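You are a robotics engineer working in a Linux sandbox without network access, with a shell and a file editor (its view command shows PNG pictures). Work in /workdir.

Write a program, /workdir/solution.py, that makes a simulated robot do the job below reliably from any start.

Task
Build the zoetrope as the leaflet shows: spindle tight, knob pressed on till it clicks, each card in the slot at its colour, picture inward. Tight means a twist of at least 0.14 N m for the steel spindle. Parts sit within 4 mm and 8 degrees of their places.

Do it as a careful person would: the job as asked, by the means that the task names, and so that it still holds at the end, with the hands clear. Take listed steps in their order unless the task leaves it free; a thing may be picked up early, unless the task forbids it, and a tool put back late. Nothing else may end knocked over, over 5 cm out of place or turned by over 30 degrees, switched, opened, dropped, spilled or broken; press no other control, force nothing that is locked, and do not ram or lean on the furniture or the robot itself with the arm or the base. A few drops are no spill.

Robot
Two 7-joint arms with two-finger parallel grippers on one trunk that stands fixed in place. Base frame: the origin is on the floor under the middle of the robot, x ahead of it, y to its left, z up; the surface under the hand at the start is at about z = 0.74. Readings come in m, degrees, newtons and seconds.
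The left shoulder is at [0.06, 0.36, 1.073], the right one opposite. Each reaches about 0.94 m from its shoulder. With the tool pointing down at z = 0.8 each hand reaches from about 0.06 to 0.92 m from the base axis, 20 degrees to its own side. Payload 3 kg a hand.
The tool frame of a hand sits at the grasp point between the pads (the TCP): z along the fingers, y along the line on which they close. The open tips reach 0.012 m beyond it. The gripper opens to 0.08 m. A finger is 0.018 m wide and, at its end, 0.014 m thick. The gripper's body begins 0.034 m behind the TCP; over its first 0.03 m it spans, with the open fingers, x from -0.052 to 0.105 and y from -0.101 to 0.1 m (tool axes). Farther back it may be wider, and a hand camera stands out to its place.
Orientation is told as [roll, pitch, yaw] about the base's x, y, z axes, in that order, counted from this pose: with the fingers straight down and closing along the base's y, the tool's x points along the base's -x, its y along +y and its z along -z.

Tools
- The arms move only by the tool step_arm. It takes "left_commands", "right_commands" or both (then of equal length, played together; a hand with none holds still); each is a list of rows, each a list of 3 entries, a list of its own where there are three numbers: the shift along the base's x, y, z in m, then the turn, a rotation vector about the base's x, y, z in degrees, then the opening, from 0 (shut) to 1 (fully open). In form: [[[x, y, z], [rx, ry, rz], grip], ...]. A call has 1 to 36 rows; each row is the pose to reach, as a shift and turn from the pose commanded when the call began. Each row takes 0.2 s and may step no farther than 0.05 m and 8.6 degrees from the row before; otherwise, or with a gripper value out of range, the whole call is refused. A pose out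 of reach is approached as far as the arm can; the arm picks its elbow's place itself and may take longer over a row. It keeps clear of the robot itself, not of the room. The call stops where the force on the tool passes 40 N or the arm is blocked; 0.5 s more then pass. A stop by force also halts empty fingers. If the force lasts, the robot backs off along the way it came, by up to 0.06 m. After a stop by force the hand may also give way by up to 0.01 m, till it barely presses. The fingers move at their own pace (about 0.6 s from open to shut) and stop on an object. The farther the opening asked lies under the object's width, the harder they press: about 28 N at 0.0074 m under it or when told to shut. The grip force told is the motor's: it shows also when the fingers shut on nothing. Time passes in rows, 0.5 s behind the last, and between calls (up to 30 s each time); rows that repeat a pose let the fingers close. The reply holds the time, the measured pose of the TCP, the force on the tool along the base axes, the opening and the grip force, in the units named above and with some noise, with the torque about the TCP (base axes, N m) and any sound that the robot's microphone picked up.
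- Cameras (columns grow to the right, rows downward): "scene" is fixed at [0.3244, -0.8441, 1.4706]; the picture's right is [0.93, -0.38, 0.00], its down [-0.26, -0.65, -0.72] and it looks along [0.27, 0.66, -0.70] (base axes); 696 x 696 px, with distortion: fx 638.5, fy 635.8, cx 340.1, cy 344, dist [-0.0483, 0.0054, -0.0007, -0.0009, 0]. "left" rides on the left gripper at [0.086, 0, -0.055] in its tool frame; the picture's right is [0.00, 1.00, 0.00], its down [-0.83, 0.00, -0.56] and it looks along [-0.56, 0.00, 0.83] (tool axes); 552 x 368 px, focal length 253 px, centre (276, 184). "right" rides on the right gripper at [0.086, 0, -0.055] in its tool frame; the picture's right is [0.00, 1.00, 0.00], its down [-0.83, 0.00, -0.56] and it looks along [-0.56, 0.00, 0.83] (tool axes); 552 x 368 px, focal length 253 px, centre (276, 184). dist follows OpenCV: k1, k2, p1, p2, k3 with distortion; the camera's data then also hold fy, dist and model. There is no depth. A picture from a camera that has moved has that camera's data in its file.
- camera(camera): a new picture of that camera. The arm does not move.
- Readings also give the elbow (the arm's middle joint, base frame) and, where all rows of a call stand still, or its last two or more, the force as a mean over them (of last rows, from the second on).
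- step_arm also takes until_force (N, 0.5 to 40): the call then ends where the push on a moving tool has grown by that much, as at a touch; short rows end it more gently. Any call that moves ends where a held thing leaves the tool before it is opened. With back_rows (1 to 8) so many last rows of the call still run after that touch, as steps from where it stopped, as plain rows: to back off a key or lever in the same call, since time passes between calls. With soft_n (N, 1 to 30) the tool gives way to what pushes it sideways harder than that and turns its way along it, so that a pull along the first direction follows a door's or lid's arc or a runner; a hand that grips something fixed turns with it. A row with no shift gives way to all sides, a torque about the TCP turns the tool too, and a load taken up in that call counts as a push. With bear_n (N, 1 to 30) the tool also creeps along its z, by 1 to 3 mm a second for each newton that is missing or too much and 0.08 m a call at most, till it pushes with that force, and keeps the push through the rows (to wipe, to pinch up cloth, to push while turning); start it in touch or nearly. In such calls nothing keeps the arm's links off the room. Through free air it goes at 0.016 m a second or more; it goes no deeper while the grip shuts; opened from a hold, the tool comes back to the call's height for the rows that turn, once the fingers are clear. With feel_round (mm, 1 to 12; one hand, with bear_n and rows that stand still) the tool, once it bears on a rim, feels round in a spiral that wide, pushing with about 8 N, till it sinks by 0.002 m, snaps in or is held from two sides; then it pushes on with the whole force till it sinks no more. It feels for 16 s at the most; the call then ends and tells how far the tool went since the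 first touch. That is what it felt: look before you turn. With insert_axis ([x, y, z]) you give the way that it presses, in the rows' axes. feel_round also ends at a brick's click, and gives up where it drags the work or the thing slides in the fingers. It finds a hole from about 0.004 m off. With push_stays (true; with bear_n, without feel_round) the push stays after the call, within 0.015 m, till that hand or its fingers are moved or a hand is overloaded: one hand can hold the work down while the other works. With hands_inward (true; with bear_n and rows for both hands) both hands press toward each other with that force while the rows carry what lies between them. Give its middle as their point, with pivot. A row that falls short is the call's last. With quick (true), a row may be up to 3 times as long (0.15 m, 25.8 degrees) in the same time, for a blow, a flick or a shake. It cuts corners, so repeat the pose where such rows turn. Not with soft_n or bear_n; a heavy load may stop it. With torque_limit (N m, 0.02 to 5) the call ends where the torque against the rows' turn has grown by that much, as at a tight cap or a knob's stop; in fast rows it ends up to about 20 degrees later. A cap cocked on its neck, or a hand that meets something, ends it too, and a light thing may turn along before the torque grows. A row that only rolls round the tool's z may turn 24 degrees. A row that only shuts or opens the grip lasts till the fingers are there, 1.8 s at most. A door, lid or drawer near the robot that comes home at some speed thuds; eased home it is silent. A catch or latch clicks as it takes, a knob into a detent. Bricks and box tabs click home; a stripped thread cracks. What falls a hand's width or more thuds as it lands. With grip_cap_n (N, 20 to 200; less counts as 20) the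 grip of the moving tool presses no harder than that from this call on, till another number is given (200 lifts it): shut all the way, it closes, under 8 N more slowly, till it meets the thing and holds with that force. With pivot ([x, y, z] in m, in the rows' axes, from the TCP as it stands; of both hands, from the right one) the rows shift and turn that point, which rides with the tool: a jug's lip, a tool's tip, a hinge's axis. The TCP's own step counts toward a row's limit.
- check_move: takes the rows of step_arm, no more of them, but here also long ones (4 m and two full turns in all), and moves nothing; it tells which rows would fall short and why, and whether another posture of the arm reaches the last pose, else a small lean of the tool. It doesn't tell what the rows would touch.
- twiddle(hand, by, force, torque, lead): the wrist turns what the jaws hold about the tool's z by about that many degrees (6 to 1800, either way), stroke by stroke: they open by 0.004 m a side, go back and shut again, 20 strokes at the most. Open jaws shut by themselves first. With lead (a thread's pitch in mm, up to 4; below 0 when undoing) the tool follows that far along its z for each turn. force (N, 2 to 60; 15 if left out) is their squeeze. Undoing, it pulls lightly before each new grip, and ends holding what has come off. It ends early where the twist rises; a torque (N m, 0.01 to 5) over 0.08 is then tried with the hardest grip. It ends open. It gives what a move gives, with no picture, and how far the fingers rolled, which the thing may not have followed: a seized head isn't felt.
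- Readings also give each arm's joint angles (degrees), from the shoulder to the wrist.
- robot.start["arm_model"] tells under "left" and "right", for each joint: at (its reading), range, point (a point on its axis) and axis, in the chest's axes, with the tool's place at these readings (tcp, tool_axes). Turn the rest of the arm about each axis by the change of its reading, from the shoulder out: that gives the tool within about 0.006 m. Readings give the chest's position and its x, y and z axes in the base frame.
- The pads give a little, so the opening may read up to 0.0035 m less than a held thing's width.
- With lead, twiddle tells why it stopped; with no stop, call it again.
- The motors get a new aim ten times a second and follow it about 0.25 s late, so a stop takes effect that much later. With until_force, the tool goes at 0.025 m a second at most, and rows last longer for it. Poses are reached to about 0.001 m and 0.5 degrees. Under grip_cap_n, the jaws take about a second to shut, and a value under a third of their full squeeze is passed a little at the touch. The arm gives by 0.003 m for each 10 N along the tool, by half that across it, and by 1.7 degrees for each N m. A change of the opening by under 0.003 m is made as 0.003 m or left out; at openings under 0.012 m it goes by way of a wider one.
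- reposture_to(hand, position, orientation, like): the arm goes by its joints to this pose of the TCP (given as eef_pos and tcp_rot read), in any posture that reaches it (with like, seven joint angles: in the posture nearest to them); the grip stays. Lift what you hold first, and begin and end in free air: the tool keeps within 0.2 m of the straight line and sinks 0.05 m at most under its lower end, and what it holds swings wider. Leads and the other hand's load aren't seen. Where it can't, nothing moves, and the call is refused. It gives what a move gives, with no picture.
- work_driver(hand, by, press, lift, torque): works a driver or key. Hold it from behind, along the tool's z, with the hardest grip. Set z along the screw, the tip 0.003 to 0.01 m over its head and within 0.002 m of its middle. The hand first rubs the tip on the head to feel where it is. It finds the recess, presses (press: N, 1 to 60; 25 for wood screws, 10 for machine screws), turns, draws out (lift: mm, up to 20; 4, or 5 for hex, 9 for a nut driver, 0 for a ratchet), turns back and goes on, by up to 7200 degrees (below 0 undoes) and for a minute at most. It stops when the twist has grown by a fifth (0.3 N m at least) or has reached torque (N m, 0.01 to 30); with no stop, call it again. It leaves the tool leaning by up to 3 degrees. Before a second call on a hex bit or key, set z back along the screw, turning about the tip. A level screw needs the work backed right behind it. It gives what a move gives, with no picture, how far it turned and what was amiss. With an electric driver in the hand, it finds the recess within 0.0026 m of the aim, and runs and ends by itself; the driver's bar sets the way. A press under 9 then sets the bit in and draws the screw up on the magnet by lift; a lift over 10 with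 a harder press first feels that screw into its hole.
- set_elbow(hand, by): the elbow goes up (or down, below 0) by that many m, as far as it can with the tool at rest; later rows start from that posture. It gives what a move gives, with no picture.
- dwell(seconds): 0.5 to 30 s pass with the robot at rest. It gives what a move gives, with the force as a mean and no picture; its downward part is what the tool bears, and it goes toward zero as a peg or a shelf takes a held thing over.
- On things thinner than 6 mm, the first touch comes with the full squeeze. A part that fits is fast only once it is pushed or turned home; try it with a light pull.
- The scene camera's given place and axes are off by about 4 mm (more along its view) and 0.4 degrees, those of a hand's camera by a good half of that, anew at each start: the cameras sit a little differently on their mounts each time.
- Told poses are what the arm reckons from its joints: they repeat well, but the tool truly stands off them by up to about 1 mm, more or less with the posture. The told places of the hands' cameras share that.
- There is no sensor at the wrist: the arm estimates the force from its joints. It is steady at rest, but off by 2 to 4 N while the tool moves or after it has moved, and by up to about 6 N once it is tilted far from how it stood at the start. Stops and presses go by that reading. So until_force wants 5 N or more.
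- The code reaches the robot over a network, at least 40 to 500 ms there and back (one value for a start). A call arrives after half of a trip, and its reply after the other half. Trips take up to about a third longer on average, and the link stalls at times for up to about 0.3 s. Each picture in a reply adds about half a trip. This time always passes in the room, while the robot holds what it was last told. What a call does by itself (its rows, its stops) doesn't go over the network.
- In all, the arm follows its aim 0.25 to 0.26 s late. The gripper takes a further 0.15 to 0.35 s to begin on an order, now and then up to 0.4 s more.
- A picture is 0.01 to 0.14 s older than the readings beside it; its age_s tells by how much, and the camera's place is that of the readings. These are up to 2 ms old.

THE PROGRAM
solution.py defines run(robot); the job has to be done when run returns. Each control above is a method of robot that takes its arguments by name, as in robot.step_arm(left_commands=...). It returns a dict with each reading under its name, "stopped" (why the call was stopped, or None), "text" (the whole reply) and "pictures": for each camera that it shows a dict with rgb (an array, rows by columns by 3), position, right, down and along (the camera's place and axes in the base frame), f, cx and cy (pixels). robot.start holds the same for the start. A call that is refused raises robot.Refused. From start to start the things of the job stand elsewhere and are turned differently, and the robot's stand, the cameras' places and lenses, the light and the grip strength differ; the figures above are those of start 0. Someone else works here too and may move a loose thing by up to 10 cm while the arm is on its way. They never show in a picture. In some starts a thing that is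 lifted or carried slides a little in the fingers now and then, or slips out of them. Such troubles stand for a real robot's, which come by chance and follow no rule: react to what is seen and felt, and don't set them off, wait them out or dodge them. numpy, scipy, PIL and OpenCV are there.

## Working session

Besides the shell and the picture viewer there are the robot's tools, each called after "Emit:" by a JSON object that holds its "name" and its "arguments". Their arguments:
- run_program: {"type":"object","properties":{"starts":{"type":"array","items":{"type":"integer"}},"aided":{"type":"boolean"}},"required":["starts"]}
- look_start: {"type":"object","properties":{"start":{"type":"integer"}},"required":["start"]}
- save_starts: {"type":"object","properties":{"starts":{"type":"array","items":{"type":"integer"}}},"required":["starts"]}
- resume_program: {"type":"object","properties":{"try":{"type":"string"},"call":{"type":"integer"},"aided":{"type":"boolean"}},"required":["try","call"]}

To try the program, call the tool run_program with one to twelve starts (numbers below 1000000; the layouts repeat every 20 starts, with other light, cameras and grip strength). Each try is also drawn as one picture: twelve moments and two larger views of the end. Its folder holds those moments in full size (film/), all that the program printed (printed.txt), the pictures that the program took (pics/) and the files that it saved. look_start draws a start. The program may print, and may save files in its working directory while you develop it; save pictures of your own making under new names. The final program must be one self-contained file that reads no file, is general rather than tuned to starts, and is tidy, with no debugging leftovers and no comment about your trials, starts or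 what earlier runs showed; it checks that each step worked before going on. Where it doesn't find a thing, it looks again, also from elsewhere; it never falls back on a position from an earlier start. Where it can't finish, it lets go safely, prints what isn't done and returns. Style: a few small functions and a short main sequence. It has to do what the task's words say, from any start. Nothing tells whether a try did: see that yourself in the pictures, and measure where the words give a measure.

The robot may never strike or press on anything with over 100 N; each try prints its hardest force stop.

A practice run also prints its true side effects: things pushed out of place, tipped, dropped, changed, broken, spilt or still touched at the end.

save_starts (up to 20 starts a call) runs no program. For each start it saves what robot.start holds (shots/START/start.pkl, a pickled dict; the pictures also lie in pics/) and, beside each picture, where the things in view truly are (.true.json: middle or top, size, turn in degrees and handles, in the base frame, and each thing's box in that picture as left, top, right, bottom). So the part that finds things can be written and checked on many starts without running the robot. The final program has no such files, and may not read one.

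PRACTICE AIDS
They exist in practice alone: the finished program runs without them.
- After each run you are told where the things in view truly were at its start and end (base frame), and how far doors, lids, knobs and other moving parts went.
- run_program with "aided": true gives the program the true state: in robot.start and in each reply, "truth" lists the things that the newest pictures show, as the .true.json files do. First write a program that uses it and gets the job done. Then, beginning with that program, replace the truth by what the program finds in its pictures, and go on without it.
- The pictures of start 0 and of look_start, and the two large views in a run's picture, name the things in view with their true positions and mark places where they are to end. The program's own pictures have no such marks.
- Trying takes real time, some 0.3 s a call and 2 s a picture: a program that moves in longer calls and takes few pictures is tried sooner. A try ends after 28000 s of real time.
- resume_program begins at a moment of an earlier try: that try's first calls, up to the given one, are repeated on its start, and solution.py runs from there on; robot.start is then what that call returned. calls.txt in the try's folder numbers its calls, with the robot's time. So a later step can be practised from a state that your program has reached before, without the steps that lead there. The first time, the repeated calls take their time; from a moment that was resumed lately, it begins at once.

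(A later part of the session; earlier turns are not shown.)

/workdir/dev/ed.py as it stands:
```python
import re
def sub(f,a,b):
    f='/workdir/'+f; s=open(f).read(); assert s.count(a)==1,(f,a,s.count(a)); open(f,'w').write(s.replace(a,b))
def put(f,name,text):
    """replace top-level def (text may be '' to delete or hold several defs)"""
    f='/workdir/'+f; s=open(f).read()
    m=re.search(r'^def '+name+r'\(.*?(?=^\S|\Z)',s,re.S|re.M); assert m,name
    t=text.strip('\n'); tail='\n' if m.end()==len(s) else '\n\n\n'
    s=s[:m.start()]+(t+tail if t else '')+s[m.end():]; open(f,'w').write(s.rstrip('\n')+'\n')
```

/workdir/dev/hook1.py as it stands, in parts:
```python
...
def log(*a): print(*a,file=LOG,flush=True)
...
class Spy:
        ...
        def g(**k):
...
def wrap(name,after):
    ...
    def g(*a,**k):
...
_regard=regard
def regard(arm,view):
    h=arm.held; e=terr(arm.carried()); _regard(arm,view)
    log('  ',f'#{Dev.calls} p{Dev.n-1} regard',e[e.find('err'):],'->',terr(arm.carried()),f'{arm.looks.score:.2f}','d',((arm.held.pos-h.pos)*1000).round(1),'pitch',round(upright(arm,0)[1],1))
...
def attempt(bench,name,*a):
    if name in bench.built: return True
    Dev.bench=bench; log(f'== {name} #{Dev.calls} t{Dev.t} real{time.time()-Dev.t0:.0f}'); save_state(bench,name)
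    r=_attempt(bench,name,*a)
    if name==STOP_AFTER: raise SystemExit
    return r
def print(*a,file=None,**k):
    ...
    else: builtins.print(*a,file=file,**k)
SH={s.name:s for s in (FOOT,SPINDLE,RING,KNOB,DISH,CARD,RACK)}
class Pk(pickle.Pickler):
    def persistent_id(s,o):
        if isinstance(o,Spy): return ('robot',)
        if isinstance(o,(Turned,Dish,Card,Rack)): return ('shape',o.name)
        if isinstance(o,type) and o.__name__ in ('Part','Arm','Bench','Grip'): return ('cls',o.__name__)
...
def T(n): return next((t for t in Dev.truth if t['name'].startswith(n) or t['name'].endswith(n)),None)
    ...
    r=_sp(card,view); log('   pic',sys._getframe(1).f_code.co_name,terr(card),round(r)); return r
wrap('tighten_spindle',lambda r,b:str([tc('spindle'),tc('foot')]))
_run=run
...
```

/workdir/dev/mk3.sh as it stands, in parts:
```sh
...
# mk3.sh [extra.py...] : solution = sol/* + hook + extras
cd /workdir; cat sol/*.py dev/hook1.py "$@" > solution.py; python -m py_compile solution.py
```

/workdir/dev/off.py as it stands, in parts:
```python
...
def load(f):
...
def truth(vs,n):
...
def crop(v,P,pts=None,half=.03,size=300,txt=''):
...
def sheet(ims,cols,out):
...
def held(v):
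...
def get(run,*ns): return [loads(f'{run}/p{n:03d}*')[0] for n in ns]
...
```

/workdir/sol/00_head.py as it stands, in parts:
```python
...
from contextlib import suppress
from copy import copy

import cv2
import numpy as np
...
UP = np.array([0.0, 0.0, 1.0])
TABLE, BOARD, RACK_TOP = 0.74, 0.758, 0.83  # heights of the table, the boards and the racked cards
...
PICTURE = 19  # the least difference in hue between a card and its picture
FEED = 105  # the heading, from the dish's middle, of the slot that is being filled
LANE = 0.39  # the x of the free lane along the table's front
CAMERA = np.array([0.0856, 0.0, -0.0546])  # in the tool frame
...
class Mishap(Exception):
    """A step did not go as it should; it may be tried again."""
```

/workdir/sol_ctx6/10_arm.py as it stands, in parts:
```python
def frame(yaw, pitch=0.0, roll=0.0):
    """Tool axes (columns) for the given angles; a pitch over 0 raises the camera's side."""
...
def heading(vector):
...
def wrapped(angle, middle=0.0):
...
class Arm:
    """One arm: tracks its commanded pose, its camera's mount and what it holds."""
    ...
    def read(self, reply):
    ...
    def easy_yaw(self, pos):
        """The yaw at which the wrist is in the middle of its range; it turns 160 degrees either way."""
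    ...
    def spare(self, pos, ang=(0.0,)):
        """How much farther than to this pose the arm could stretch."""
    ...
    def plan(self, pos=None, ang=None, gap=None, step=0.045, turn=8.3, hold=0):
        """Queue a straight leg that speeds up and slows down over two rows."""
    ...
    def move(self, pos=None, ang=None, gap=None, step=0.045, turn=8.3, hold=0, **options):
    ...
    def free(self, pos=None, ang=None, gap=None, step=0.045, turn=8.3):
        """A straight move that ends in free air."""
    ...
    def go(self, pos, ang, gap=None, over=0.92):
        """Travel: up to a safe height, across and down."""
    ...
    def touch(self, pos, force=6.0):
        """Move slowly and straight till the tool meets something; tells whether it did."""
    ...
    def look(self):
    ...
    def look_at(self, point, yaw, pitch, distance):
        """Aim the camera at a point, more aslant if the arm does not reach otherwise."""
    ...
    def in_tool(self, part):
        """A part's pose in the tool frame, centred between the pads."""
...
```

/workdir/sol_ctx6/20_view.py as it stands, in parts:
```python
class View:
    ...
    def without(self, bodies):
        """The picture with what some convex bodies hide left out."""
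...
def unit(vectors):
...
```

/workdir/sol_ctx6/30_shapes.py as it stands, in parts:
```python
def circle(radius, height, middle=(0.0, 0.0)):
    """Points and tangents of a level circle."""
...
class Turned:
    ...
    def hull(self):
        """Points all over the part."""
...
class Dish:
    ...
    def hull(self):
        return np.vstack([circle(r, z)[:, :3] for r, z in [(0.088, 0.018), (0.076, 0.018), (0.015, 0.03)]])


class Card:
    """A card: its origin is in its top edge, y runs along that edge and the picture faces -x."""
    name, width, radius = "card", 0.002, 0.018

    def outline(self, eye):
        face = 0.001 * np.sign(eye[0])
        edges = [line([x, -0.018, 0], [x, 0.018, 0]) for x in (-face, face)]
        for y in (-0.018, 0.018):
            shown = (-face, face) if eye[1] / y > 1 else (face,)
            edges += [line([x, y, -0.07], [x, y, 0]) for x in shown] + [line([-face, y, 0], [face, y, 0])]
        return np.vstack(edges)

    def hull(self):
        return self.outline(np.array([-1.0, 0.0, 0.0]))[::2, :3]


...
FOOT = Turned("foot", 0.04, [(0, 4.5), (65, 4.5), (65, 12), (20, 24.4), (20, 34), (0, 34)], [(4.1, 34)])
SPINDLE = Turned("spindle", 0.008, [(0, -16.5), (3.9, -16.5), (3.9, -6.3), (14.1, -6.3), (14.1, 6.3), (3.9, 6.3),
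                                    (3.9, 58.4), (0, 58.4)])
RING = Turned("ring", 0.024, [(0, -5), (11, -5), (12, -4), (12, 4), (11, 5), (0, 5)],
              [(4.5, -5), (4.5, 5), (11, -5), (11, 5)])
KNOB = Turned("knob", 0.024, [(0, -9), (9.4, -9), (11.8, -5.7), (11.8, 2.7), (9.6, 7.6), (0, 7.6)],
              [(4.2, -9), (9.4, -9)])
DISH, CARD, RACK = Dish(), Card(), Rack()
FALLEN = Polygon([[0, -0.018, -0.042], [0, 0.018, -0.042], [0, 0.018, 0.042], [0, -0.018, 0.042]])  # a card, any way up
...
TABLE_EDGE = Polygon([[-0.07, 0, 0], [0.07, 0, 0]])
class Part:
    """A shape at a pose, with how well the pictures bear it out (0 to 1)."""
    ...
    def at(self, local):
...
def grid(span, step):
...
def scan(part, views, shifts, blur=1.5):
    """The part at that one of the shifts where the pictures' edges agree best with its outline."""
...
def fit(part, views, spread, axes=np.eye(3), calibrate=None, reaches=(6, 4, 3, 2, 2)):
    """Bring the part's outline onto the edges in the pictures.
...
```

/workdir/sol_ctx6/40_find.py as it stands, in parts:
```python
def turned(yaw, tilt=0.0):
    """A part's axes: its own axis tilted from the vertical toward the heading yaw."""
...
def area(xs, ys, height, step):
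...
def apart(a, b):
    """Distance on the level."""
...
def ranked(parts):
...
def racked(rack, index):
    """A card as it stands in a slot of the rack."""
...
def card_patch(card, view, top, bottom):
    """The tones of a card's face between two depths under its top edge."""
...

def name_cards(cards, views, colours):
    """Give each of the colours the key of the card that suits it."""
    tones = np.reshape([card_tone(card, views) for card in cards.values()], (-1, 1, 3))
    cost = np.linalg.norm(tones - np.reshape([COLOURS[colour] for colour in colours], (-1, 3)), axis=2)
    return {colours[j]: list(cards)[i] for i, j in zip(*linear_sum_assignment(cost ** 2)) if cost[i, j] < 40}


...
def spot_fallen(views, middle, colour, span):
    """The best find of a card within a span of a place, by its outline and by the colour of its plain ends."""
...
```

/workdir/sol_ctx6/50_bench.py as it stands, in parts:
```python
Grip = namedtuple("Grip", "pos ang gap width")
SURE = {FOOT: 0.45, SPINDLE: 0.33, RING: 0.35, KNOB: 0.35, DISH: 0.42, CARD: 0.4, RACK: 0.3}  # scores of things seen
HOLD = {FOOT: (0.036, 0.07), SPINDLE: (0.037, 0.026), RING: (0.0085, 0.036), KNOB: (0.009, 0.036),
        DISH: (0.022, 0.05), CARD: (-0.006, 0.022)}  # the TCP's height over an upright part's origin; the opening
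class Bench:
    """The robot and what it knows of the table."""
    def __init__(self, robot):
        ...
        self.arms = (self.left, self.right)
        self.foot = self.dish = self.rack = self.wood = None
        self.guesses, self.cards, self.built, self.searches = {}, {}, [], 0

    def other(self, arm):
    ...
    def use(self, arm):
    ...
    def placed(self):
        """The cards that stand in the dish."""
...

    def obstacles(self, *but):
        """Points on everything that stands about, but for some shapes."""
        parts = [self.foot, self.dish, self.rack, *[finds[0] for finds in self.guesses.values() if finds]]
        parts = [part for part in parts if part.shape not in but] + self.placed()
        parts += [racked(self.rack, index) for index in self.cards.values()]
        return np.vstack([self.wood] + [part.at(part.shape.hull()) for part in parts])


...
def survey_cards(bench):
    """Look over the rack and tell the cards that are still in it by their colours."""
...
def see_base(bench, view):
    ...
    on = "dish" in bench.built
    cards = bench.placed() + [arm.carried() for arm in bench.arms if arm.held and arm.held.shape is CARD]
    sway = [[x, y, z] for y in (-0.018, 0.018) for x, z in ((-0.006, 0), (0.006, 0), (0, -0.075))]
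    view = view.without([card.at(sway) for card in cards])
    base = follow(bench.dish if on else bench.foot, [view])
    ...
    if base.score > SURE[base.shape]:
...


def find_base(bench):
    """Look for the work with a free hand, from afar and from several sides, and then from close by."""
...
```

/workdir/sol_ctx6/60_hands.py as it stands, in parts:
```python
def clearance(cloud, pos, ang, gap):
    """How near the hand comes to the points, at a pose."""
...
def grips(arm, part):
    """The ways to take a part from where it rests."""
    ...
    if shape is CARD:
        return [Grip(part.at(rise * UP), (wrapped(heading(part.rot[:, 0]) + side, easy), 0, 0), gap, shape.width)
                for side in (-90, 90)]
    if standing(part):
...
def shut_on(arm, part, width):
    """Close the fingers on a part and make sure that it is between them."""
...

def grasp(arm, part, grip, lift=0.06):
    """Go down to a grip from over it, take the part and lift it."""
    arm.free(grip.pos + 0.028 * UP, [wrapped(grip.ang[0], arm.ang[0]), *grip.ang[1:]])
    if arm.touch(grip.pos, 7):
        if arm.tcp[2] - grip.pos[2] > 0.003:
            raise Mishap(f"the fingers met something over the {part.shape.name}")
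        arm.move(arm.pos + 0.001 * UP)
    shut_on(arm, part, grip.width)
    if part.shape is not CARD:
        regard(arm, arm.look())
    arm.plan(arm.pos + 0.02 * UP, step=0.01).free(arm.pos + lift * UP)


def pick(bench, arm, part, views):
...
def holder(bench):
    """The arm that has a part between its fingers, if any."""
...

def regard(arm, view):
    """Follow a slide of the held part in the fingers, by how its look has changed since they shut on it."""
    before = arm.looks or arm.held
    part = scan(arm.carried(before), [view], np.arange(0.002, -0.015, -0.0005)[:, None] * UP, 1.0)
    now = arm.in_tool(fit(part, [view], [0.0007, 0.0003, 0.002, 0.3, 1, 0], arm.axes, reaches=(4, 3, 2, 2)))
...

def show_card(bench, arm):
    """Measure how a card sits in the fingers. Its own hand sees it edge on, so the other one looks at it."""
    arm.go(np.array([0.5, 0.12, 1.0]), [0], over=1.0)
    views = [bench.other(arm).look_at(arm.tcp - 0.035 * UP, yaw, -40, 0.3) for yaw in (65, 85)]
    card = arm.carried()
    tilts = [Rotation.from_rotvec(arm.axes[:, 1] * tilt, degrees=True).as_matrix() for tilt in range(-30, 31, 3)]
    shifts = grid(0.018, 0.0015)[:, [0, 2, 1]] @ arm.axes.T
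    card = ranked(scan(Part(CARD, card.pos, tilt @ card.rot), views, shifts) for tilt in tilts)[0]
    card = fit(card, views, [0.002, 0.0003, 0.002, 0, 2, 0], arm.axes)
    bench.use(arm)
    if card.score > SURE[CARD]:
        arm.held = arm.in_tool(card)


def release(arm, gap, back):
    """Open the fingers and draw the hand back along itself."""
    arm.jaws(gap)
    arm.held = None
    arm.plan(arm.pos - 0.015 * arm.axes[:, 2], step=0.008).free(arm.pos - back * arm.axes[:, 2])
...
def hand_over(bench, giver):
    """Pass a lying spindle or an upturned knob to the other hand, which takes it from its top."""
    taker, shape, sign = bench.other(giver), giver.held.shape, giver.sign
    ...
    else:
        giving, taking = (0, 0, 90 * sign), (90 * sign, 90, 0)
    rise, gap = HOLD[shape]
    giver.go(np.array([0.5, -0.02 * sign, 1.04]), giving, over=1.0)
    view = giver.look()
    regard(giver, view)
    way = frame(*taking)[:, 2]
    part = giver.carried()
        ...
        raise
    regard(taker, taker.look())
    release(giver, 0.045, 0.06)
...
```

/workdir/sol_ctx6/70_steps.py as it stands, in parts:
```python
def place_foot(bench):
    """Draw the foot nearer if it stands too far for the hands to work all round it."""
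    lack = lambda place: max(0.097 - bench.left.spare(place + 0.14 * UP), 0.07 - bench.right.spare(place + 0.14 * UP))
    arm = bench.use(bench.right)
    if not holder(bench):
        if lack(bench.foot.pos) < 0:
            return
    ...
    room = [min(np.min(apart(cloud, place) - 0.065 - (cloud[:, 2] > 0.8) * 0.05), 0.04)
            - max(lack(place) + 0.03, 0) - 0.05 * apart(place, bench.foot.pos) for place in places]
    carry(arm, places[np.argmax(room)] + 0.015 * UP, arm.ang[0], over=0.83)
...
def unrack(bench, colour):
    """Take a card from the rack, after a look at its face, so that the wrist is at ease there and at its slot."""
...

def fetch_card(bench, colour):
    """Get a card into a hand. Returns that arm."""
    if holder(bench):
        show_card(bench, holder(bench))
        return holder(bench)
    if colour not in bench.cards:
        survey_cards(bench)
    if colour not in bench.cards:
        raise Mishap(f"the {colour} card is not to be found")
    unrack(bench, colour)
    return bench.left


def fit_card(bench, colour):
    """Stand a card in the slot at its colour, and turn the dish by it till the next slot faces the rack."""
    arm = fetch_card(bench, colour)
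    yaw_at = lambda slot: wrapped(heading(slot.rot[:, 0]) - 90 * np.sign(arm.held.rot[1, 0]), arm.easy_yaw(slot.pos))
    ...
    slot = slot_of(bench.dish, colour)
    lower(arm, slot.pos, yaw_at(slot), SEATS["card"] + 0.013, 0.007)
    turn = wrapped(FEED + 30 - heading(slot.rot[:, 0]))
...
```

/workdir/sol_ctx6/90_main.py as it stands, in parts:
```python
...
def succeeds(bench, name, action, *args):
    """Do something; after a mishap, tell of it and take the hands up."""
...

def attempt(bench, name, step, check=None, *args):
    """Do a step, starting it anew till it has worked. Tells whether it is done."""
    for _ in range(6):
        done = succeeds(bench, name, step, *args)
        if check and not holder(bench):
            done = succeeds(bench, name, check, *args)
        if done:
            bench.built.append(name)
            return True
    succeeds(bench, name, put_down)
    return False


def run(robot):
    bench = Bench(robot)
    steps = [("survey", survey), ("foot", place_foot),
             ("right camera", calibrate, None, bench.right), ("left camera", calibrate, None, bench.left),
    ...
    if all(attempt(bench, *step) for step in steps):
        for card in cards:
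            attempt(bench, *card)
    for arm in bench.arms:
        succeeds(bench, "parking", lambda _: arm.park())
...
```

```bash
cd /workdir; cp -r sol sol_ctx7; cat > dev/e_a.py <<'EOF'
exec(open('/workdir/dev/ed.py').read())
sub('sol/00_head.py','LANE = 0.39 ','LANE = 0.37 ')
sub('sol/00_head.py','''it may be tried again."""
''','''it may be tried again."""


class Blocked(Exception):
    """A step cannot be done as things stand; it is left for later."""
''')
sub('sol/30_shapes.py','''        return np.vstack([circle(r, z)[:, :3] for r, z in [(0.088, 0.018), (0.076, 0.018), (0.015, 0.03)]])''',
'''        return np.vstack([circle(r, z)[:, :3] for r, z in [(0.088, 0), (0.088, 0.018), (0.07, 0.018), (0.015, 0.049)]])''')
sub('sol/30_shapes.py','''    name, width, radius = "card", 0.002, 0.018
''','''    name, width, radius = "card", 0.002, 0.018
    sway = [[x, y, z] for y in (-0.018, 0.018) for x, z in ((-0.006, 0), (0.006, 0), (0, -0.075))]  # in a slot
''')
sub('sol/50_bench.py','''SURE = {FOOT: 0.45, SPINDLE: 0.33, RING: 0.35, KNOB: 0.35, DISH: 0.42, CARD: 0.4, RACK: 0.3}  # scores of things seen''',
'''SURE = {FOOT: 0.45, SPINDLE: 0.33, RING: 0.35, KNOB: 0.35, DISH: 0.42, CARD: 0.4, RACK: 0.3, FALLEN: 0.25,
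        TABLE_EDGE: 0.4}  # the scores from which things count as seen''')
sub('sol/50_bench.py','''        self.foot = self.dish = self.rack = self.wood = None
        self.guesses, self.cards, self.built, self.searches = {}, {}, [], 0''',
'''        self.foot = self.dish = self.rack = self.wood = self.edge = None
        self.guesses, self.cards, self.fallen, self.built, self.searches = {}, {}, {}, [], 0''')
sub('sol/50_bench.py','''    def obstacles(self, *but):
        """Points on everything that stands about, but for some shapes."""
        parts = [self.foot, self.dish, self.rack, *[finds[0] for finds in self.guesses.values() if finds]]
        parts = [part for part in parts if part.shape not in but] + self.placed()
        parts += [racked(self.rack, index) for index in self.cards.values()]
        return np.vstack([self.wood] + [part.at(part.shape.hull()) for part in parts])
''','''    def upright_cards(self):
        return self.placed() + [racked(self.rack, index) for index in self.cards.values()]

    def obstacles(self, *but):
        """Points on everything that stands about, but for some shapes."""
        parts = [self.foot, self.dish, self.rack, *[finds[0] for finds in self.guesses.values() if finds]]
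        parts = [part for part in parts if part.shape not in but] + self.upright_cards()
        return np.vstack([self.wood] + [part.at(part.shape.hull()) for part in parts])

    def remoteness(self, place):
        """By how much the foot would stand too far there for the hands to work all round it."""
        return max(0.097 - self.left.spare(place + 0.14 * UP), 0.07 - self.right.spare(place + 0.14 * UP))
''')
sub('sol/50_bench.py','''    sway = [[x, y, z] for y in (-0.018, 0.018) for x, z in ((-0.006, 0), (0.006, 0), (0, -0.075))]
    view = view.without([card.at(sway) for card in cards])''','''    view = view.without([card.at(CARD.sway) for card in cards])''')
sub('sol/70_steps.py','''    lack = lambda place: max(0.097 - bench.left.spare(place + 0.14 * UP), 0.07 - bench.right.spare(place + 0.14 * UP))
''','')
sub('sol/70_steps.py','if lack(bench.foot.pos) < 0:','if bench.remoteness(bench.foot.pos) < 0:')
sub('sol/70_steps.py','max(lack(place) + 0.03, 0)','max(bench.remoteness(place) + 0.03, 0)')
sub('sol/70_steps.py','SEATS["card"] + 0.013, 0.007)','SEATS["card"] + 0.013, 0.004)')
# hands
sub('sol/60_hands.py','''        return [Grip(part.at(rise * UP), (wrapped(heading(part.rot[:, 0]) + side, easy), 0, 0), gap, shape.width)
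                for side in (-90, 90)]''','''        angles = [Rotation.from_matrix(part.rot @ turned(side)).as_euler("ZYX", degrees=True) for side in (-90, 90)]
        return [Grip(part.at(rise * UP), (wrapped(yaw, easy), *tilt), gap, shape.width) for yaw, *tilt in angles]''')
put('sol/60_hands.py','grasp','''
def grasp(arm, part, grip, lift=0.06):
    """Go to a grip from over it, or from beyond a card's end; take the part and lift it."""
    back = part.axis if part.shape is CARD else UP
    arm.free(grip.pos + 0.028 * back, [wrapped(grip.ang[0], arm.ang[0]), *grip.ang[1:]])
    if arm.touch(grip.pos, 7):
        if (arm.tcp - grip.pos) @ back > 0.003:
            raise Mishap(f"the fingers met something before the {part.shape.name}")
        arm.move(arm.pos + 0.001 * back)
    shut_on(arm, part, grip.width)
    regard(arm)
    arm.plan(arm.pos + 0.02 * UP, step=0.01).free(arm.pos + lift * UP)
''')
sub('sol/60_hands.py','''def regard(arm, view):
    """Follow a slide of the held part in the fingers, by how its look has changed since they shut on it."""
    before = arm.looks or arm.held
''','''def regard(arm, view=None):
    """Follow a slide of the held part in the fingers, by how its look has changed since they shut on it."""
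    if arm.held.shape is CARD:  # its own hand sees it edge on
        return
    before, view = arm.looks or arm.held, view or arm.look()
''')
put('sol/60_hands.py','show_card','''
def show_card(bench, arm):
    """Let the other hand see how a card sits in the fingers, and on which face and end its picture is."""
    for yaw in (0, 180 * arm.sign):
        bench.use(arm).go(np.array([0.5, -0.12 * arm.sign, 1.0]), [yaw], over=1.0)
        views = [bench.other(arm).look_at(arm.tcp - 0.035 * UP, -side * arm.sign, -40, 0.3) for side in (65, 85)]
        end = Part(CARD, arm.tcp + 0.006 * UP, turned(yaw - 90 * arm.sign * (-1 if yaw else 1)))
        tilts = [Rotation.from_rotvec(arm.axes[:, 1] * tilt, degrees=True).as_matrix() for tilt in range(-30, 31, 3)]
        shifts = grid(0.018, 0.0015)[:, [0, 2, 1]] @ arm.axes.T
        end = ranked(scan(Part(CARD, end.pos, tilt @ end.rot), views, shifts) for tilt in tilts)[0]
        end = fit(end, views, [0.002, 0.0003, 0.002, 0, 2, 0], arm.axes)
        depth = picture_depth(end, views[1])
        if end.score > SURE[CARD] and depth:
            other_end = Part(CARD, end.at(-0.084 * UP), end.rot * [1, -1, -1])
            arm.held = arm.in_tool(end if depth > 0.042 else other_end)
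            return
    raise Mishap("the held card's picture is not to be seen")
''')
sub('sol/60_hands.py','''    """Pass a lying spindle or an upturned knob to the other hand, which takes it from its top."""''',
'''    """Pass a lying spindle or an upturned knob or card to the other hand, which takes it from its top."""''')
sub('sol/60_hands.py','''        giving, taking = (0, 0, 90 * sign), (90 * sign, 90, 0)
    rise, gap = HOLD[shape]
    giver.go(np.array([0.5, -0.02 * sign, 1.04]), giving, over=1.0)
    view = giver.look()
    regard(giver, view)
''','''        giving, taking = (0, 0, 90 * sign), (0, 0, -90 * sign) if shape is CARD else (90 * sign, 90, 0)
    rise, gap = HOLD[shape]
    bench.use(giver).go(np.array([0.5, -0.02 * sign, 1.04]), giving, over=1.0)
    regard(giver)
''')
sub('sol/60_hands.py','regard(taker, taker.look())','regard(taker)')
sub('sol/70_steps.py','    regard(arm, arm.look())\n','    regard(arm)\n')
sub('sol/40_find.py','''def name_cards(''','''def picture_depth(card, view):
    """How far under the upper end of a card its picture's middle is; None if the plain back is turned to the camera."""
    plain, depths = np.median(card_patch(card, view, 0.074, 0.081), axis=0), np.linspace(0.024, 0.06, 10)
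    hues = np.array([np.linalg.norm((card_patch(card, view, depth - 0.002, depth + 0.002) - plain)[:, 1:], axis=1)
                     for depth in depths])
    return np.average(depths, weights=(hues ** 2).sum(1)) if hues.max() > PICTURE else None


def name_cards(''')
put('sol/70_steps.py','fetch_card','''
def fetch_card(bench, colour):
    """Get a card into a hand by its top end, from the rack or from where it has fallen. Returns that arm."""
    if not holder(bench):
        if colour not in bench.cards:
            survey_cards(bench)
        if colour in bench.cards:
            unrack(bench, colour)
            return bench.left
        retrieve(bench, colour)
    show_card(bench, holder(bench))
    if holder(bench).held.axis[2] > 0:
        hand_over(bench, holder(bench))
        show_card(bench, holder(bench))
    return bench.use(holder(bench))
''')
put('sol/90_main.py','attempt','''
def attempt(bench, name, step, check=None, *args):
    """Do a step, starting it anew till it has worked. Tells whether it is done."""
    try:
        for _ in range(6):
            done = succeeds(bench, name, step, *args)
            if check and not holder(bench):
                done = succeeds(bench, name, check, *args)
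            if done:
                bench.built.append(name)
                return True
    except Blocked as reason:
        print(f"{name}: {reason}")
    succeeds(bench, name, put_down)
    return False
''')
sub('sol/90_main.py','''        for card in cards:
            attempt(bench, *card)
''','''        for card in 3 * cards:  # a fallen card may come free only once others are out of the way
            if card[0] not in bench.built:
                attempt(bench, *card)
''')
EOF
python dev/e_a.py && cat > sol/65_fallen.py <<'EOF'


def look_for_card(bench, colour, place, span):
    """The best find of a fallen card about a place, in three pictures taken toward the work."""
    arm, place = bench.use(bench.left if place[1] > bench.foot.pos[1] - 0.03 else bench.right), np.r_[place[:2], 0.76]
    easy, arm.gap = arm.easy_yaw(place), 0.0
    yaw = easy + np.clip(wrapped(heading(bench.foot.pos - place) - easy), -105, 105)
    views = [arm.look_at(place, yaw + side, 10, 0.31) for side in (-50, 0, 50)]
    hiding = [card.at(CARD.sway) for card in bench.upright_cards()]
    return spot_fallen([view.without(hiding) for view in views], place, colour, span)


def find_card(bench, colour):
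    """Find a fallen card where it was last seen, or else search round the work and the rack."""
    foot, last = bench.foot.pos, [(bench.fallen.pop(colour), 0.06)] if colour in bench.fallen else []
    places = [foot + [0, 0.11, 0], bench.rack.pos, (0.47, 0.05), (0.45, 0.45), foot - [0, 0.12, 0]]
    for place, span in last + [(place, 0.15) for place in places]:
        card = look_for_card(bench, colour, place, span)
        if span > 0.1 and card.score > 0.7 * SURE[FALLEN]:
            card = look_for_card(bench, colour, card.pos, 0.03)
        if card.score > SURE[FALLEN]:
            bench.fallen[colour] = card.pos
            return card
    raise Blocked("the card is not to be found")


def find_edge(bench):
    """Measure the table's left edge at the end of the lane."""
    arm = bench.use(bench.left)
    views = [arm.look_at(np.array([LANE, y, TABLE]), 0, 20, 0.31) for y in (0.58, 0.72)]
    shifts = np.arange(0.48, 0.88, 0.002)[:, None] * [0, 1, 0]
    edge = ranked(scan(Part(TABLE_EDGE, [LANE, 0, TABLE], turned(yaw)), views, shifts) for yaw in range(-12, 13, 2))[0]
    if edge.score < SURE[TABLE_EDGE]:
        raise Mishap("the table's edge is not to be seen")
    bench.edge = fit(edge, views, [0, 0.002, 0, 0, 0, 2])


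def surroundings(bench, card, *but):
    """Points on what stands near a fallen card, with the leaflet as a slope behind it."""
    leaflet = area((0, 0.12), (-0.4, 0.6), 0, 0.01) @ [[1, 0, 1.5], [0, 1, 0], [0, 0, 0]]
    cloud = np.vstack([bench.obstacles(*but)[::2], leaflet + [max(0.8, card.pos[0] + 0.04), 0, TABLE]])
    return cloud[apart(cloud, card.pos) < 0.45]


def workable(arm, cloud, places, angles, gap):
    """Whether the arm reaches all of some poses with its hand clear of the points."""
    return all(0.015 < arm.spare(pos, ang) < 0.5 and abs(ang[0] - arm.easy_yaw(pos)) < 162
               and clearance(cloud, pos, ang, gap) > 0.003 for pos, ang in zip(places, np.resize(angles, (99, 3))))


def card_end(card, way):
    """A fallen card with its origin in the end that points one way."""
    rot = card.rot if card.axis @ way > 0 else card.rot * [1, -1, -1]
    return Part(CARD, card.pos + 0.042 * rot[:, 2], rot)


def take_card(bench, card):
    """Take a card by its faces if an end stands up free or juts over the table's edge. Tells whether it did."""
    end, ways = card_end(card, UP), []
    if end.axis[2] > 0.85:
        cloud, approach = surroundings(bench, card), np.array([[0], [0.025], [0.05]]) * end.axis
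        ways = [(arm, grip) for arm in bench.arms for grip in grips(arm, end)
                if workable(arm, cloud, grip.pos + approach, grip.ang, grip.gap)]
    elif bench.edge:
        outward = bench.edge.rot[:, 1]
        end = card_end(card, outward)
        if end.axis @ outward > 0.94 and (end.pos - bench.edge.pos) @ outward > 0.023:
            end = Part(CARD, [*end.pos[:2], TABLE + 0.001], turned(heading(end.axis), 90))
            ways = [(bench.left, grip) for grip in grips(bench.left, end) if grip.ang[2] < 0]
    for arm, grip in ways[:1]:
        bench.use(arm).go(grip.pos + 0.05 * end.axis, grip.ang, grip.gap, over=0.96)
        grasp(arm, end, grip, lift=0.1)
    return bool(ways)


def slides(bench, card):
    """Shifts and turns that bring a lying card on: to the lane, then along it and endwise over the table's edge."""
    if card.pos[0] > LANE + 0.025:
        merit = lambda shift: (0.5 * min(abs((card.pos + shift - bench.foot.pos)[1]), 0.16)
                               - abs(card.pos[0] + shift[0] - LANE) - 0.1 * np.linalg.norm(shift))
        shifts = [length * turned(way)[:, 0] for way in range(0, 360, 15) for length in np.arange(0.04, 0.23, 0.03)]
        return [(shift, 0) for shift in sorted(shifts, key=merit)[::-1] if merit(shift) > merit(0 * UP) + 0.01]
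    if not bench.edge:
        find_edge(bench)
    outward = bench.edge.rot[:, 1]
    shift = (bench.edge.pos - 0.013 * outward - card.pos) * [1, 1, 0]
    turn = wrapped(2 * (heading(outward) - heading(card.axis))) / 2
    if abs(turn) > 15 + 450 * np.linalg.norm(shift):  # it turns with the fingers only while it slides
        shift = -0.1 * outward
    length = min(np.linalg.norm(shift), 0.22)
    return [(length * unit(shift), np.clip(turn, -450 * length, 450 * length))]


def way_is_free(cloud, card, shift, turn):
    """Whether a sliding card meets nothing but what it rests on."""
    cloud = cloud[abs(cloud[:, 2] - card.at(FALLEN.corners)[:, 2].min() - 0.02) < 0.012] - card.pos
    beyond = lambda share: (abs((cloud - share * shift) @ turned(heading(card.axis) + share * turn))[:, :2]
                            - [0.042, 0.018]).max(1)
    return not any((beyond(share)[beyond(0) > 0.01] < 0.002).any() for share in np.linspace(0.1, 1, 10))


def presses(bench, card, cloud):
    """The poses at which a hand's shut fingers can bear on the lowest parts of a card, the plainest first."""
    spots = card.at(np.array([[0], [-0.028], [0.028]]) * UP)
    for pitch in (0, -14, 40):
        for spot in spots[spots[:, 2] < spots[:, 2].min() + 0.003]:
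            for arm in sorted(bench.arms, key=lambda arm: apart(arm.shoulder, spot)):
                for side in sorted(range(-150, 151, 15), key=abs):
                    ang = np.array([arm.easy_yaw(spot) + side, pitch, 0])
                    pos = spot - frame(*ang) @ [-0.009 * np.sign(pitch), 0, 0.012]
                    if workable(arm, cloud, pos + np.array([[0], [0.025], [0.05], [0.1]]) * UP, ang, 0.0):
                        yield arm, pos, ang


def drag(arm, pos, ang, shift, turn):
    """Bear lightly on a card with the shut fingers and draw it along."""
    arm.go(pos + 0.02 * UP, ang, 0.0, over=0.94)
    if not arm.move(pos - 0.008 * UP, step=0.001, until_force=5):
        raise Mishap("the fingers find no card")
    arm.plan(arm.pos - 0.003 * UP, step=0.001).move(arm.pos - 0.003 * UP + shift, ang + [turn, 0, 0], step=0.007, turn=4)
    arm.plan(arm.pos + 0.02 * UP, step=0.01).free([*arm.pos[:2], 0.94])


def slide_card(bench, card, colour):
    """Slide a lying card one stretch toward the table's edge. Tells whether there was a way."""
    cloud, shares = surroundings(bench, card), np.linspace(1, 0, 10)[:, None]
    starts = list(presses(bench, card, cloud)) if abs(card.axis[2]) < 0.45 and card.pos[2] < 0.78 else []
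    for shift, turn in slides(bench, card) if starts else []:
        for arm, pos, ang in starts if way_is_free(cloud, card, shift, turn) else []:
            if workable(arm, cloud, np.r_[pos + shares * shift, [pos + shift + 0.04 * UP]],
                        ang + np.r_[shares, [[1]]] * [turn, 0, 0], 0.0):
                bench.fallen[colour] = card.pos + shift
                drag(bench.use(arm), pos, ang, shift, turn)
                return True
    return False


def shove_work(bench, card):
    """Push the work away from a card beside it, with the open fingers on the dish's rim. Tells whether it could."""
    foot = bench.foot.pos
    cloud = np.vstack([surroundings(bench, card, FOOT, DISH), card.at(FALLEN.edges[:, :3])])
    others = cloud[apart(cloud, foot) > 0.1]
    for way in heading(foot - card.pos) + np.array([0, -30, 30, -60, 60]):
        push = turned(way)[:, 0]
        goal, start = foot + 0.06 * push, np.r_[(foot - 0.12 * push)[:2], 0.806]
        nearer = others[(others - foot) @ push > 0]
        if bench.remoteness(goal) > 0.02 or (apart(nearer, goal) < np.where(nearer[:, 2] > 0.79, 0.12, 0.072)).any():
            continue
        for arm, (side, pitch) in product(bench.arms, [(180, 60), (0, -50)]):
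            ang = (wrapped(way + side, arm.easy_yaw(start)), pitch, 0)
            if (workable(arm, cloud, start + np.array([[0], [0.04], [0.08]]) * UP, ang, 0.04)
                    and workable(arm, others, start + np.array([[0.04], [0.08]]) * push, ang, 0.04)):
                bench.use(arm).go(start, ang, 0.04, over=0.98)
                arm.touch(start + 0.08 * push, 20)
                arm.plan(arm.pos - 0.03 * push, step=0.01).free(arm.pos - 0.03 * push + 0.17 * UP)
                return True
    return False


def retrieve(bench, colour):
    """Get a fallen card into a hand. It may be held only by its faces, so one that lies flat is slid to the edge."""
    for _ in range(14):
        if colour not in bench.fallen or apart(bench.fallen[colour], bench.foot.pos) < 0.3:
            find_base(bench)
        card = find_card(bench, colour)
        if take_card(bench, card):
            del bench.fallen[colour]
            return
        beside = 0.06 < apart(card.pos, bench.foot.pos) < 0.17 and card.pos[2] < 0.795
        if not slide_card(bench, card, colour) and not (beside and shove_work(bench, card)):
            break
    raise Blocked("the fallen card is not to be got at")
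EOF
python - <<'EOF'
exec(open('/workdir/dev/ed.py').read())
sub('sol/00_head.py','from copy import copy\n','from copy import copy\nfrom itertools import product\n')
sub('dev/hook1.py','''def regard(arm,view):
''','''def regard(arm,view=None):
    if arm.held.shape is CARD: return
''')
sub('dev/hook1.py','''Dev.bench=b
        for a in''','''Dev.bench=b
        b.__dict__.setdefault('edge',None); b.__dict__.setdefault('fallen',{})
        for a in''')
sub('dev/hook1.py','''SH={s.name:s for s in (FOOT,SPINDLE,RING,KNOB,DISH,CARD,RACK)}''','''FALLEN.name='fallen'; TABLE_EDGE.name='edge'
SH={s.name:s for s in (FOOT,SPINDLE,RING,KNOB,DISH,CARD,RACK,FALLEN,TABLE_EDGE)}''')
sub('dev/hook1.py','isinstance(o,(Turned,Dish,Card,Rack))','isinstance(o,(Turned,Dish,Card,Rack,Polygon))')
sub('dev/hook1.py','''wrap('tighten_spindle\'''','''def fal(c,colour):
    t=T(colour+' zoe'); return f'{c.pos} s{c.score:.2f} h{heading(c.axis):.0f} az{c.axis[2]:.2f} nz{c.rot[2,0]:.2f}'+(f" err{((c.pos-t['centre'])*1000).round(1)} tilt{t['tilt']}" if t else '')
wrap('look_for_card',lambda r,b,c,p,s:f'{np.round(p[:2],2)} {s} '+fal(r,c))
wrap('find_edge',lambda r,b:f'{b.edge.pos} {heading(b.edge.rot[:,0]):.1f} s{b.edge.score:.2f}')
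wrap('drag',lambda r,a,p,g,s,t:f'{a.side} {p} {g.round()} {s} {t:.0f}')
wrap('shove_work',lambda r,b,c:str(r))
wrap('picture_depth',lambda r,c,v:f'{r} s{c.score:.2f}')
wrap('tighten_spindle\'''')
EOF
dev/mk3.sh; grep -h DROP runs/03[789]*/log.txt | cut -c1-200; ls runs/037_start9 | grep state
```

```text
DROP orange (3, 21) p 6 [0.6018 0.2757 0.9804] ([0.575, 0.299, 0.759], -81.0, 90, [0.758, 0.76], 'r', np.float64(0.239))
DROP green (6, 21) p 15 [0.5954 0.32   0.98  ] ([0.592, 0.317, 0.762], -25.0, 90, [0.76, 0.763], 'r', np.float64(0.252))
DROP blue (11, 21) p 24 [0.6058 0.1812 0.9799] ([0.649, 0.174, 0.741], 53.0, 90, [0.74, 0.742], 'r', np.float64(0.104))
DROP pink (17, 21) p 33 [0.6221 0.146  0.9166] ([0.628, 0.147, 0.847], 16.0, 9, [0.803, 0.891], 'r', np.float64(0.078))
DROP grey (15, 22) p 79 [0.6177 0.144  0.9802] ([0.685, 0.148, 0.743], 73.0, 93, [0.74, 0.747], 'r', np.float64(0.089))
DROP white (4, 18) p 84 [0.5742 0.2435 0.9794] ([0.586, 0.29, 0.764], -74.0, 90, [0.763, 0.765], 'r', np.float64(0.228))
DROP black (7, 15) p 89 [0.6937 0.1431 0.9805] ([0.722, 0.193, 0.743], -156.0, 89, [0.74, 0.746], 'r', np.float64(0.147))
DROP orange (6, 22) p 6 [0.5949 0.1901 0.9804] ([0.558, 0.213, 0.759], -73.0, 90, [0.758, 0.76], 'r', np.float64(0.205))
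DROP green (12, 22) p 15 [0.5733 0.1343 0.9804] ([0.606, 0.148, 0.741], 26.0, 90, [0.74, 0.742], 'r', np.float64(0.14))
DROP blue (8, 22) p 24 [0.5579 0.1965 0.9803] ([0.605, 0.184, 0.755], -165.0, 106, [0.742, 0.768], 'r', np.float64(0.176))
DROP pink (3, 22) p 33 [0.7157 0.2283 0.9806] ([0.699, 0.253, 0.759], -90.0, 90, [0.758, 0.76], 'r', np.float64(0.268))
DROP grey (17, 22) p 42 [0.5662 0.0856 0.9168] ([0.579, 0.052, 0.832], 14.0, 67, [0.815, 0.849], 'r', np.float64(0.043))
DROP white (13, 19) p 47 [0.6062 0.0854 0.9478] ([0.596, 0.102, 0.782], -8.0, 1, [0.74, 0.824], 'r', np.float64(0.093))
DROP black (7, 15) p 52 [0.6439 0.08   0.9804] ([0.659, 0.114, 0.741], 7.0, 90, [0.74, 0.742], 'r', np.float64(0.127))
DROP orange (17, 21) p 10 [0.6328 0.0494 0.916 ] ([0.621, 0.042, 0.848], 13.0, 21, [0.803, 0.894], 'r', np.float64(0.076))
DROP green (2, 21) p 19 [0.5777 0.3355 0.9798] ([0.571, 0.354, 0.791], -83.0, 13, [0.746, 0.836], 'r', np.float64(0.39))
DROP blue (4, 21) p 28 [0.5441 0.2236 0.9801] ([0.548, 0.283, 0.782], -84.0, 55, [0.757, 0.808], 'r', np.float64(0.328))
DROP pink (7, 21) p 37 [0.6764 0.1409 0.9799] ([0.655, 0.156, 0.753], -57.0, 98, [0.74, 0.766], 'r', np.float64(0.184))
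DROP grey (11, 21) p 46 [0.6441 0.1027 0.9796] ([0.615, 0.151, 0.751], -70.0, 95, [0.74, 0.763], 'r', np.float64(0.182))
DROP white (12, 18) p 51 [0.673  0.0492 0.9486] ([0.584, 0.093, 0.741], 79.0, 90, [0.74, 0.742], 'r', np.float64(0.138))
DROP black (6, 16) p 56 [0.6912 0.1049 0.9799] ([0.627, 0.177, 0.759], -75.0, 90, [0.758, 0.76], 'r', np.float64(0.206))
state_249.st
state_283.st
state_315.st
state_347.st
state_379.st
```

```bash
cd /workdir; python - <<'EOF'
exec(open('/workdir/dev/ed.py').read())
sub('sol/60_hands.py','turned(yaw - 90 * arm.sign * (-1 if yaw else 1))','turned(-90 * arm.sign)')
EOF
cat > dev/t20.py <<'EOF'
exec(open('/workdir/dev/off.py').read())
import re
SHP={s.name:s for s in (FOOT,SPINDLE,RING,KNOB,DISH,CARD,RACK)}
class Up(pickle.Unpickler):
    def persistent_load(s,p): return None if p[0]=='robot' else SHP[p[1]] if p[0]=='shape' else globals()[p[1]]
def state(run,n):
    b=Up(open(f'runs/{run}/state_{n}.st','rb')).load(); b.edge=Part(TABLE_EDGE,[LANE,.65,TABLE]); b.fallen={}; return b
def drag(arm,pos,ang,shift,turn): print('   drag',arm.side,pos.round(3),ang.round(),shift.round(3),round(turn)); global last; last=(shift,turn)
def grasp(arm,end,grip,lift): print('   grasp',arm.side,grip.pos.round(3),np.round(grip.ang))
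Bench.use=lambda s,a:a
Arm.go=lambda s,p,a,*x,**k:print('   go',s.side,p.round(3),np.round(a))
Arm.touch=lambda s,p,*a:print('   touch',p.round(3)); Arm.free=lambda *a,**k:0; Arm.plan=lambda s,*a,**k:s
for run in ('037_start9','038_start19','039_start4'):
    n=None; gone=[]
    for l in open(f'runs/{run}/log.txt'):
        m=re.match(r'== (\w+) #(\d+)',l)
        if m: n=int(m[2]); cur=m[1]
        m=re.match(r'DROP (\w+) .* p (\d+) ',l)
        if not m: continue
        b=state(run,n); colour=m[1]; gone+=[colour]; b.built.append(cur)
        for c in gone+[cur]: b.cards.pop(c,None)
        vs=get(run,*range(int(m[2]),int(m[2])+3)); t=truth(vs,colour+' zoe') or [x for x in vs[-1].d['truth'] if x['name'].startswith(colour)][0]
        d=truth(vs,'dish'); b.dish=Part(DISH,[*d['centre'][:2],.798],turned(d['yaw']+90))
        hid=[c.at(CARD.sway) for c in b.upright_cards()]
        card=spot_fallen([v.without(hid) for v in vs],np.array(t['centre']),colour,.012)
        print(run,colour,card.pos,f's{card.score:.2f} h{heading(card.axis):.0f} az{card.axis[2]:.2f} r{apart(card.pos,b.foot.pos):.3f}',t['tilt']); t0=time.time()
        if not take_card(b,card) and not slide_card(b,card,colour):
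            if not(0.06 < apart(card.pos, b.foot.pos) < 0.17 and card.pos[2] < 0.795 and shove_work(b,card)):
                b.cards={}
                print('   BLOCKED; with empty rack:')
                take_card(b,card) or slide_card(b,card,colour) or (0.06 < apart(card.pos, b.foot.pos) < 0.17 and card.pos[2] < 0.795 and shove_work(b,card)) or print('   NO')
        if time.time()-t0>3: print('   cpu',round(time.time()-t0))
EOF
python dev/t20.py 2>&1 | tail -90
```

```text
037_start9 orange [0.575  0.2991 0.7602] s0.60 h-171 az0.01 r0.239 90
   BLOCKED; with empty rack:
   drag left [0.575 0.299 0.772] [-52.   0.   0.] [-0.213 -0.057  0.   ] 0
037_start9 green [0.5917 0.3173 0.763 ] s0.71 h65 az0.00 r0.252 90
   BLOCKED; with empty rack:
   drag left [0.592 0.317 0.775] [-50.   0.   0.] [-0.22  0.    0.  ] 0
037_start9 blue [0.6488 0.1738 0.7422] s0.58 h-36 az0.00 r0.104 90
   go left [0.65  0.19  0.806] [87. 60.  0.]
   touch [0.646 0.11  0.806]
037_start9 pink [0.6251 0.1332 0.7938] s0.08 h142 az0.81 r0.066 9
   go left [0.672 0.187 0.806] [76. 60.  0.]
   touch [0.653 0.109 0.806]
037_start9 grey [0.6791 0.1553 0.7719] s0.28 h-9 az0.54 r0.092 93
   go left [0.69  0.181 0.806] [67. 60.  0.]
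   touch [0.659 0.107 0.806]
037_start9 white [0.5859 0.2896 0.766 ] s0.72 h16 az0.00 r0.227 90
   drag left [0.586 0.29  0.778] [-68.   0.   0.] [-0.213 -0.057  0.   ] 0
037_start9 black [0.7229 0.193  0.7438] s0.50 h-67 az0.03 r0.146 89
   drag left [0.712 0.219 0.755] [-72.   0.   0.] [-0.07  0.    0.  ] 0
038_start19 orange [0.5579 0.2128 0.7613] s0.74 h16 az0.00 r0.205 90
   drag right [0.53  0.205 0.776] [185.  40.   0.] [-0.19  0.    0.  ] 0
038_start19 green [0.6056 0.1478 0.7437] s0.74 h116 az0.01 r0.139 90
   drag left [0.593 0.173 0.756] [-109.    0.    0.] [-0.039 -0.01   0.   ] 0
038_start19 blue [0.6045 0.1838 0.7567] s0.61 h105 az0.27 r0.175 106
   BLOCKED; with empty rack:
   NO
038_start19 pink [0.7001 0.2535 0.7621] s0.59 h-0 az0.06 r0.269 90
   drag left [0.7   0.253 0.777] [-69.  40.   0.] [-0.1  0.   0. ] 0
038_start19 grey [0.5784 0.0526 0.8342] s0.43 h-76 az0.38 r0.044 67
   BLOCKED; with empty rack:
   NO
038_start19 white [0.6075 0.111  0.8496] s0.07 h-64 az0.95 r0.104 1
   go left [0.619 0.087 0.932] [-80.  17.  -5.]
   grasp left [0.612 0.101 0.884] [-80.  17.  -5.]
038_start19 black [0.6587 0.1145 0.7426] s0.28 h97 az0.00 r0.127 90
   drag left [0.655 0.142 0.755] [-95.   0.   0.] [-0.097  0.026  0.   ] 0
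039_start4 orange [0.6223 0.041  0.8477] s0.23 h-152 az0.93 r0.075 21
   go left [0.595 0.027 0.928] [-160.   21.   -3.]
   grasp left [0.611 0.035 0.881] [-160.   21.   -3.]
039_start4 green [0.5723 0.3536 0.7966] s0.43 h-105 az0.97 r0.389 13
   go left [0.567 0.335 0.88 ] [ 96. -12.  -5.]
   grasp left [0.57  0.346 0.832] [ 96. -12.  -5.]
039_start4 blue [0.548 0.283 0.785] s0.57 h7 az0.58 r0.327 55
   BLOCKED; with empty rack:
   NO
039_start4 pink [0.6557 0.1552 0.7554] s0.70 h30 az0.15 r0.183 98
   drag left [0.632 0.141 0.763] [-81.   0.   0.] [-0.061 -0.035  0.   ] 0
039_start4 grey [0.6157 0.1509 0.7531] s0.62 h18 az0.08 r0.182 95
   drag left [0.617 0.145 0.767] [-81. -14.   0.] [-0.049 -0.049  0.   ] 0
039_start4 white [0.5842 0.0923 0.7437] s0.67 h169 az0.00 r0.138 90
   drag left [0.557 0.098 0.756] [-73.   0.   0.] [-0.22  0.    0.  ] 0
039_start4 black [0.6277 0.1768 0.76  ] s0.49 h15 az-0.01 r0.206 90
   drag left [0.628 0.177 0.772] [-63.   0.   0.] [-0.22  0.    0.  ] 0
```

```bash
cd /workdir; cat > dev/t21.py <<'EOF'
exec(open('/workdir/dev/off.py').read())
ims=[]
for run,n,c in (('037_start9',33,'pink'),('038_start19',47,'white'),('039_start4',10,'orange'),('037_start9',79,'grey')):
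    vs=get(run,n,n+1,n+2); t=truth(vs,c+' zoe') or [x for x in vs[-1].d['truth'] if x['name'].startswith(c)][0]
    ims+=[crop(v,t['centre'],None,.08,330,v.name[:4]+c) for v in vs]
sheet(ims,3,'a')
EOF
python dev/t21.py
```

```text
(no output)
```

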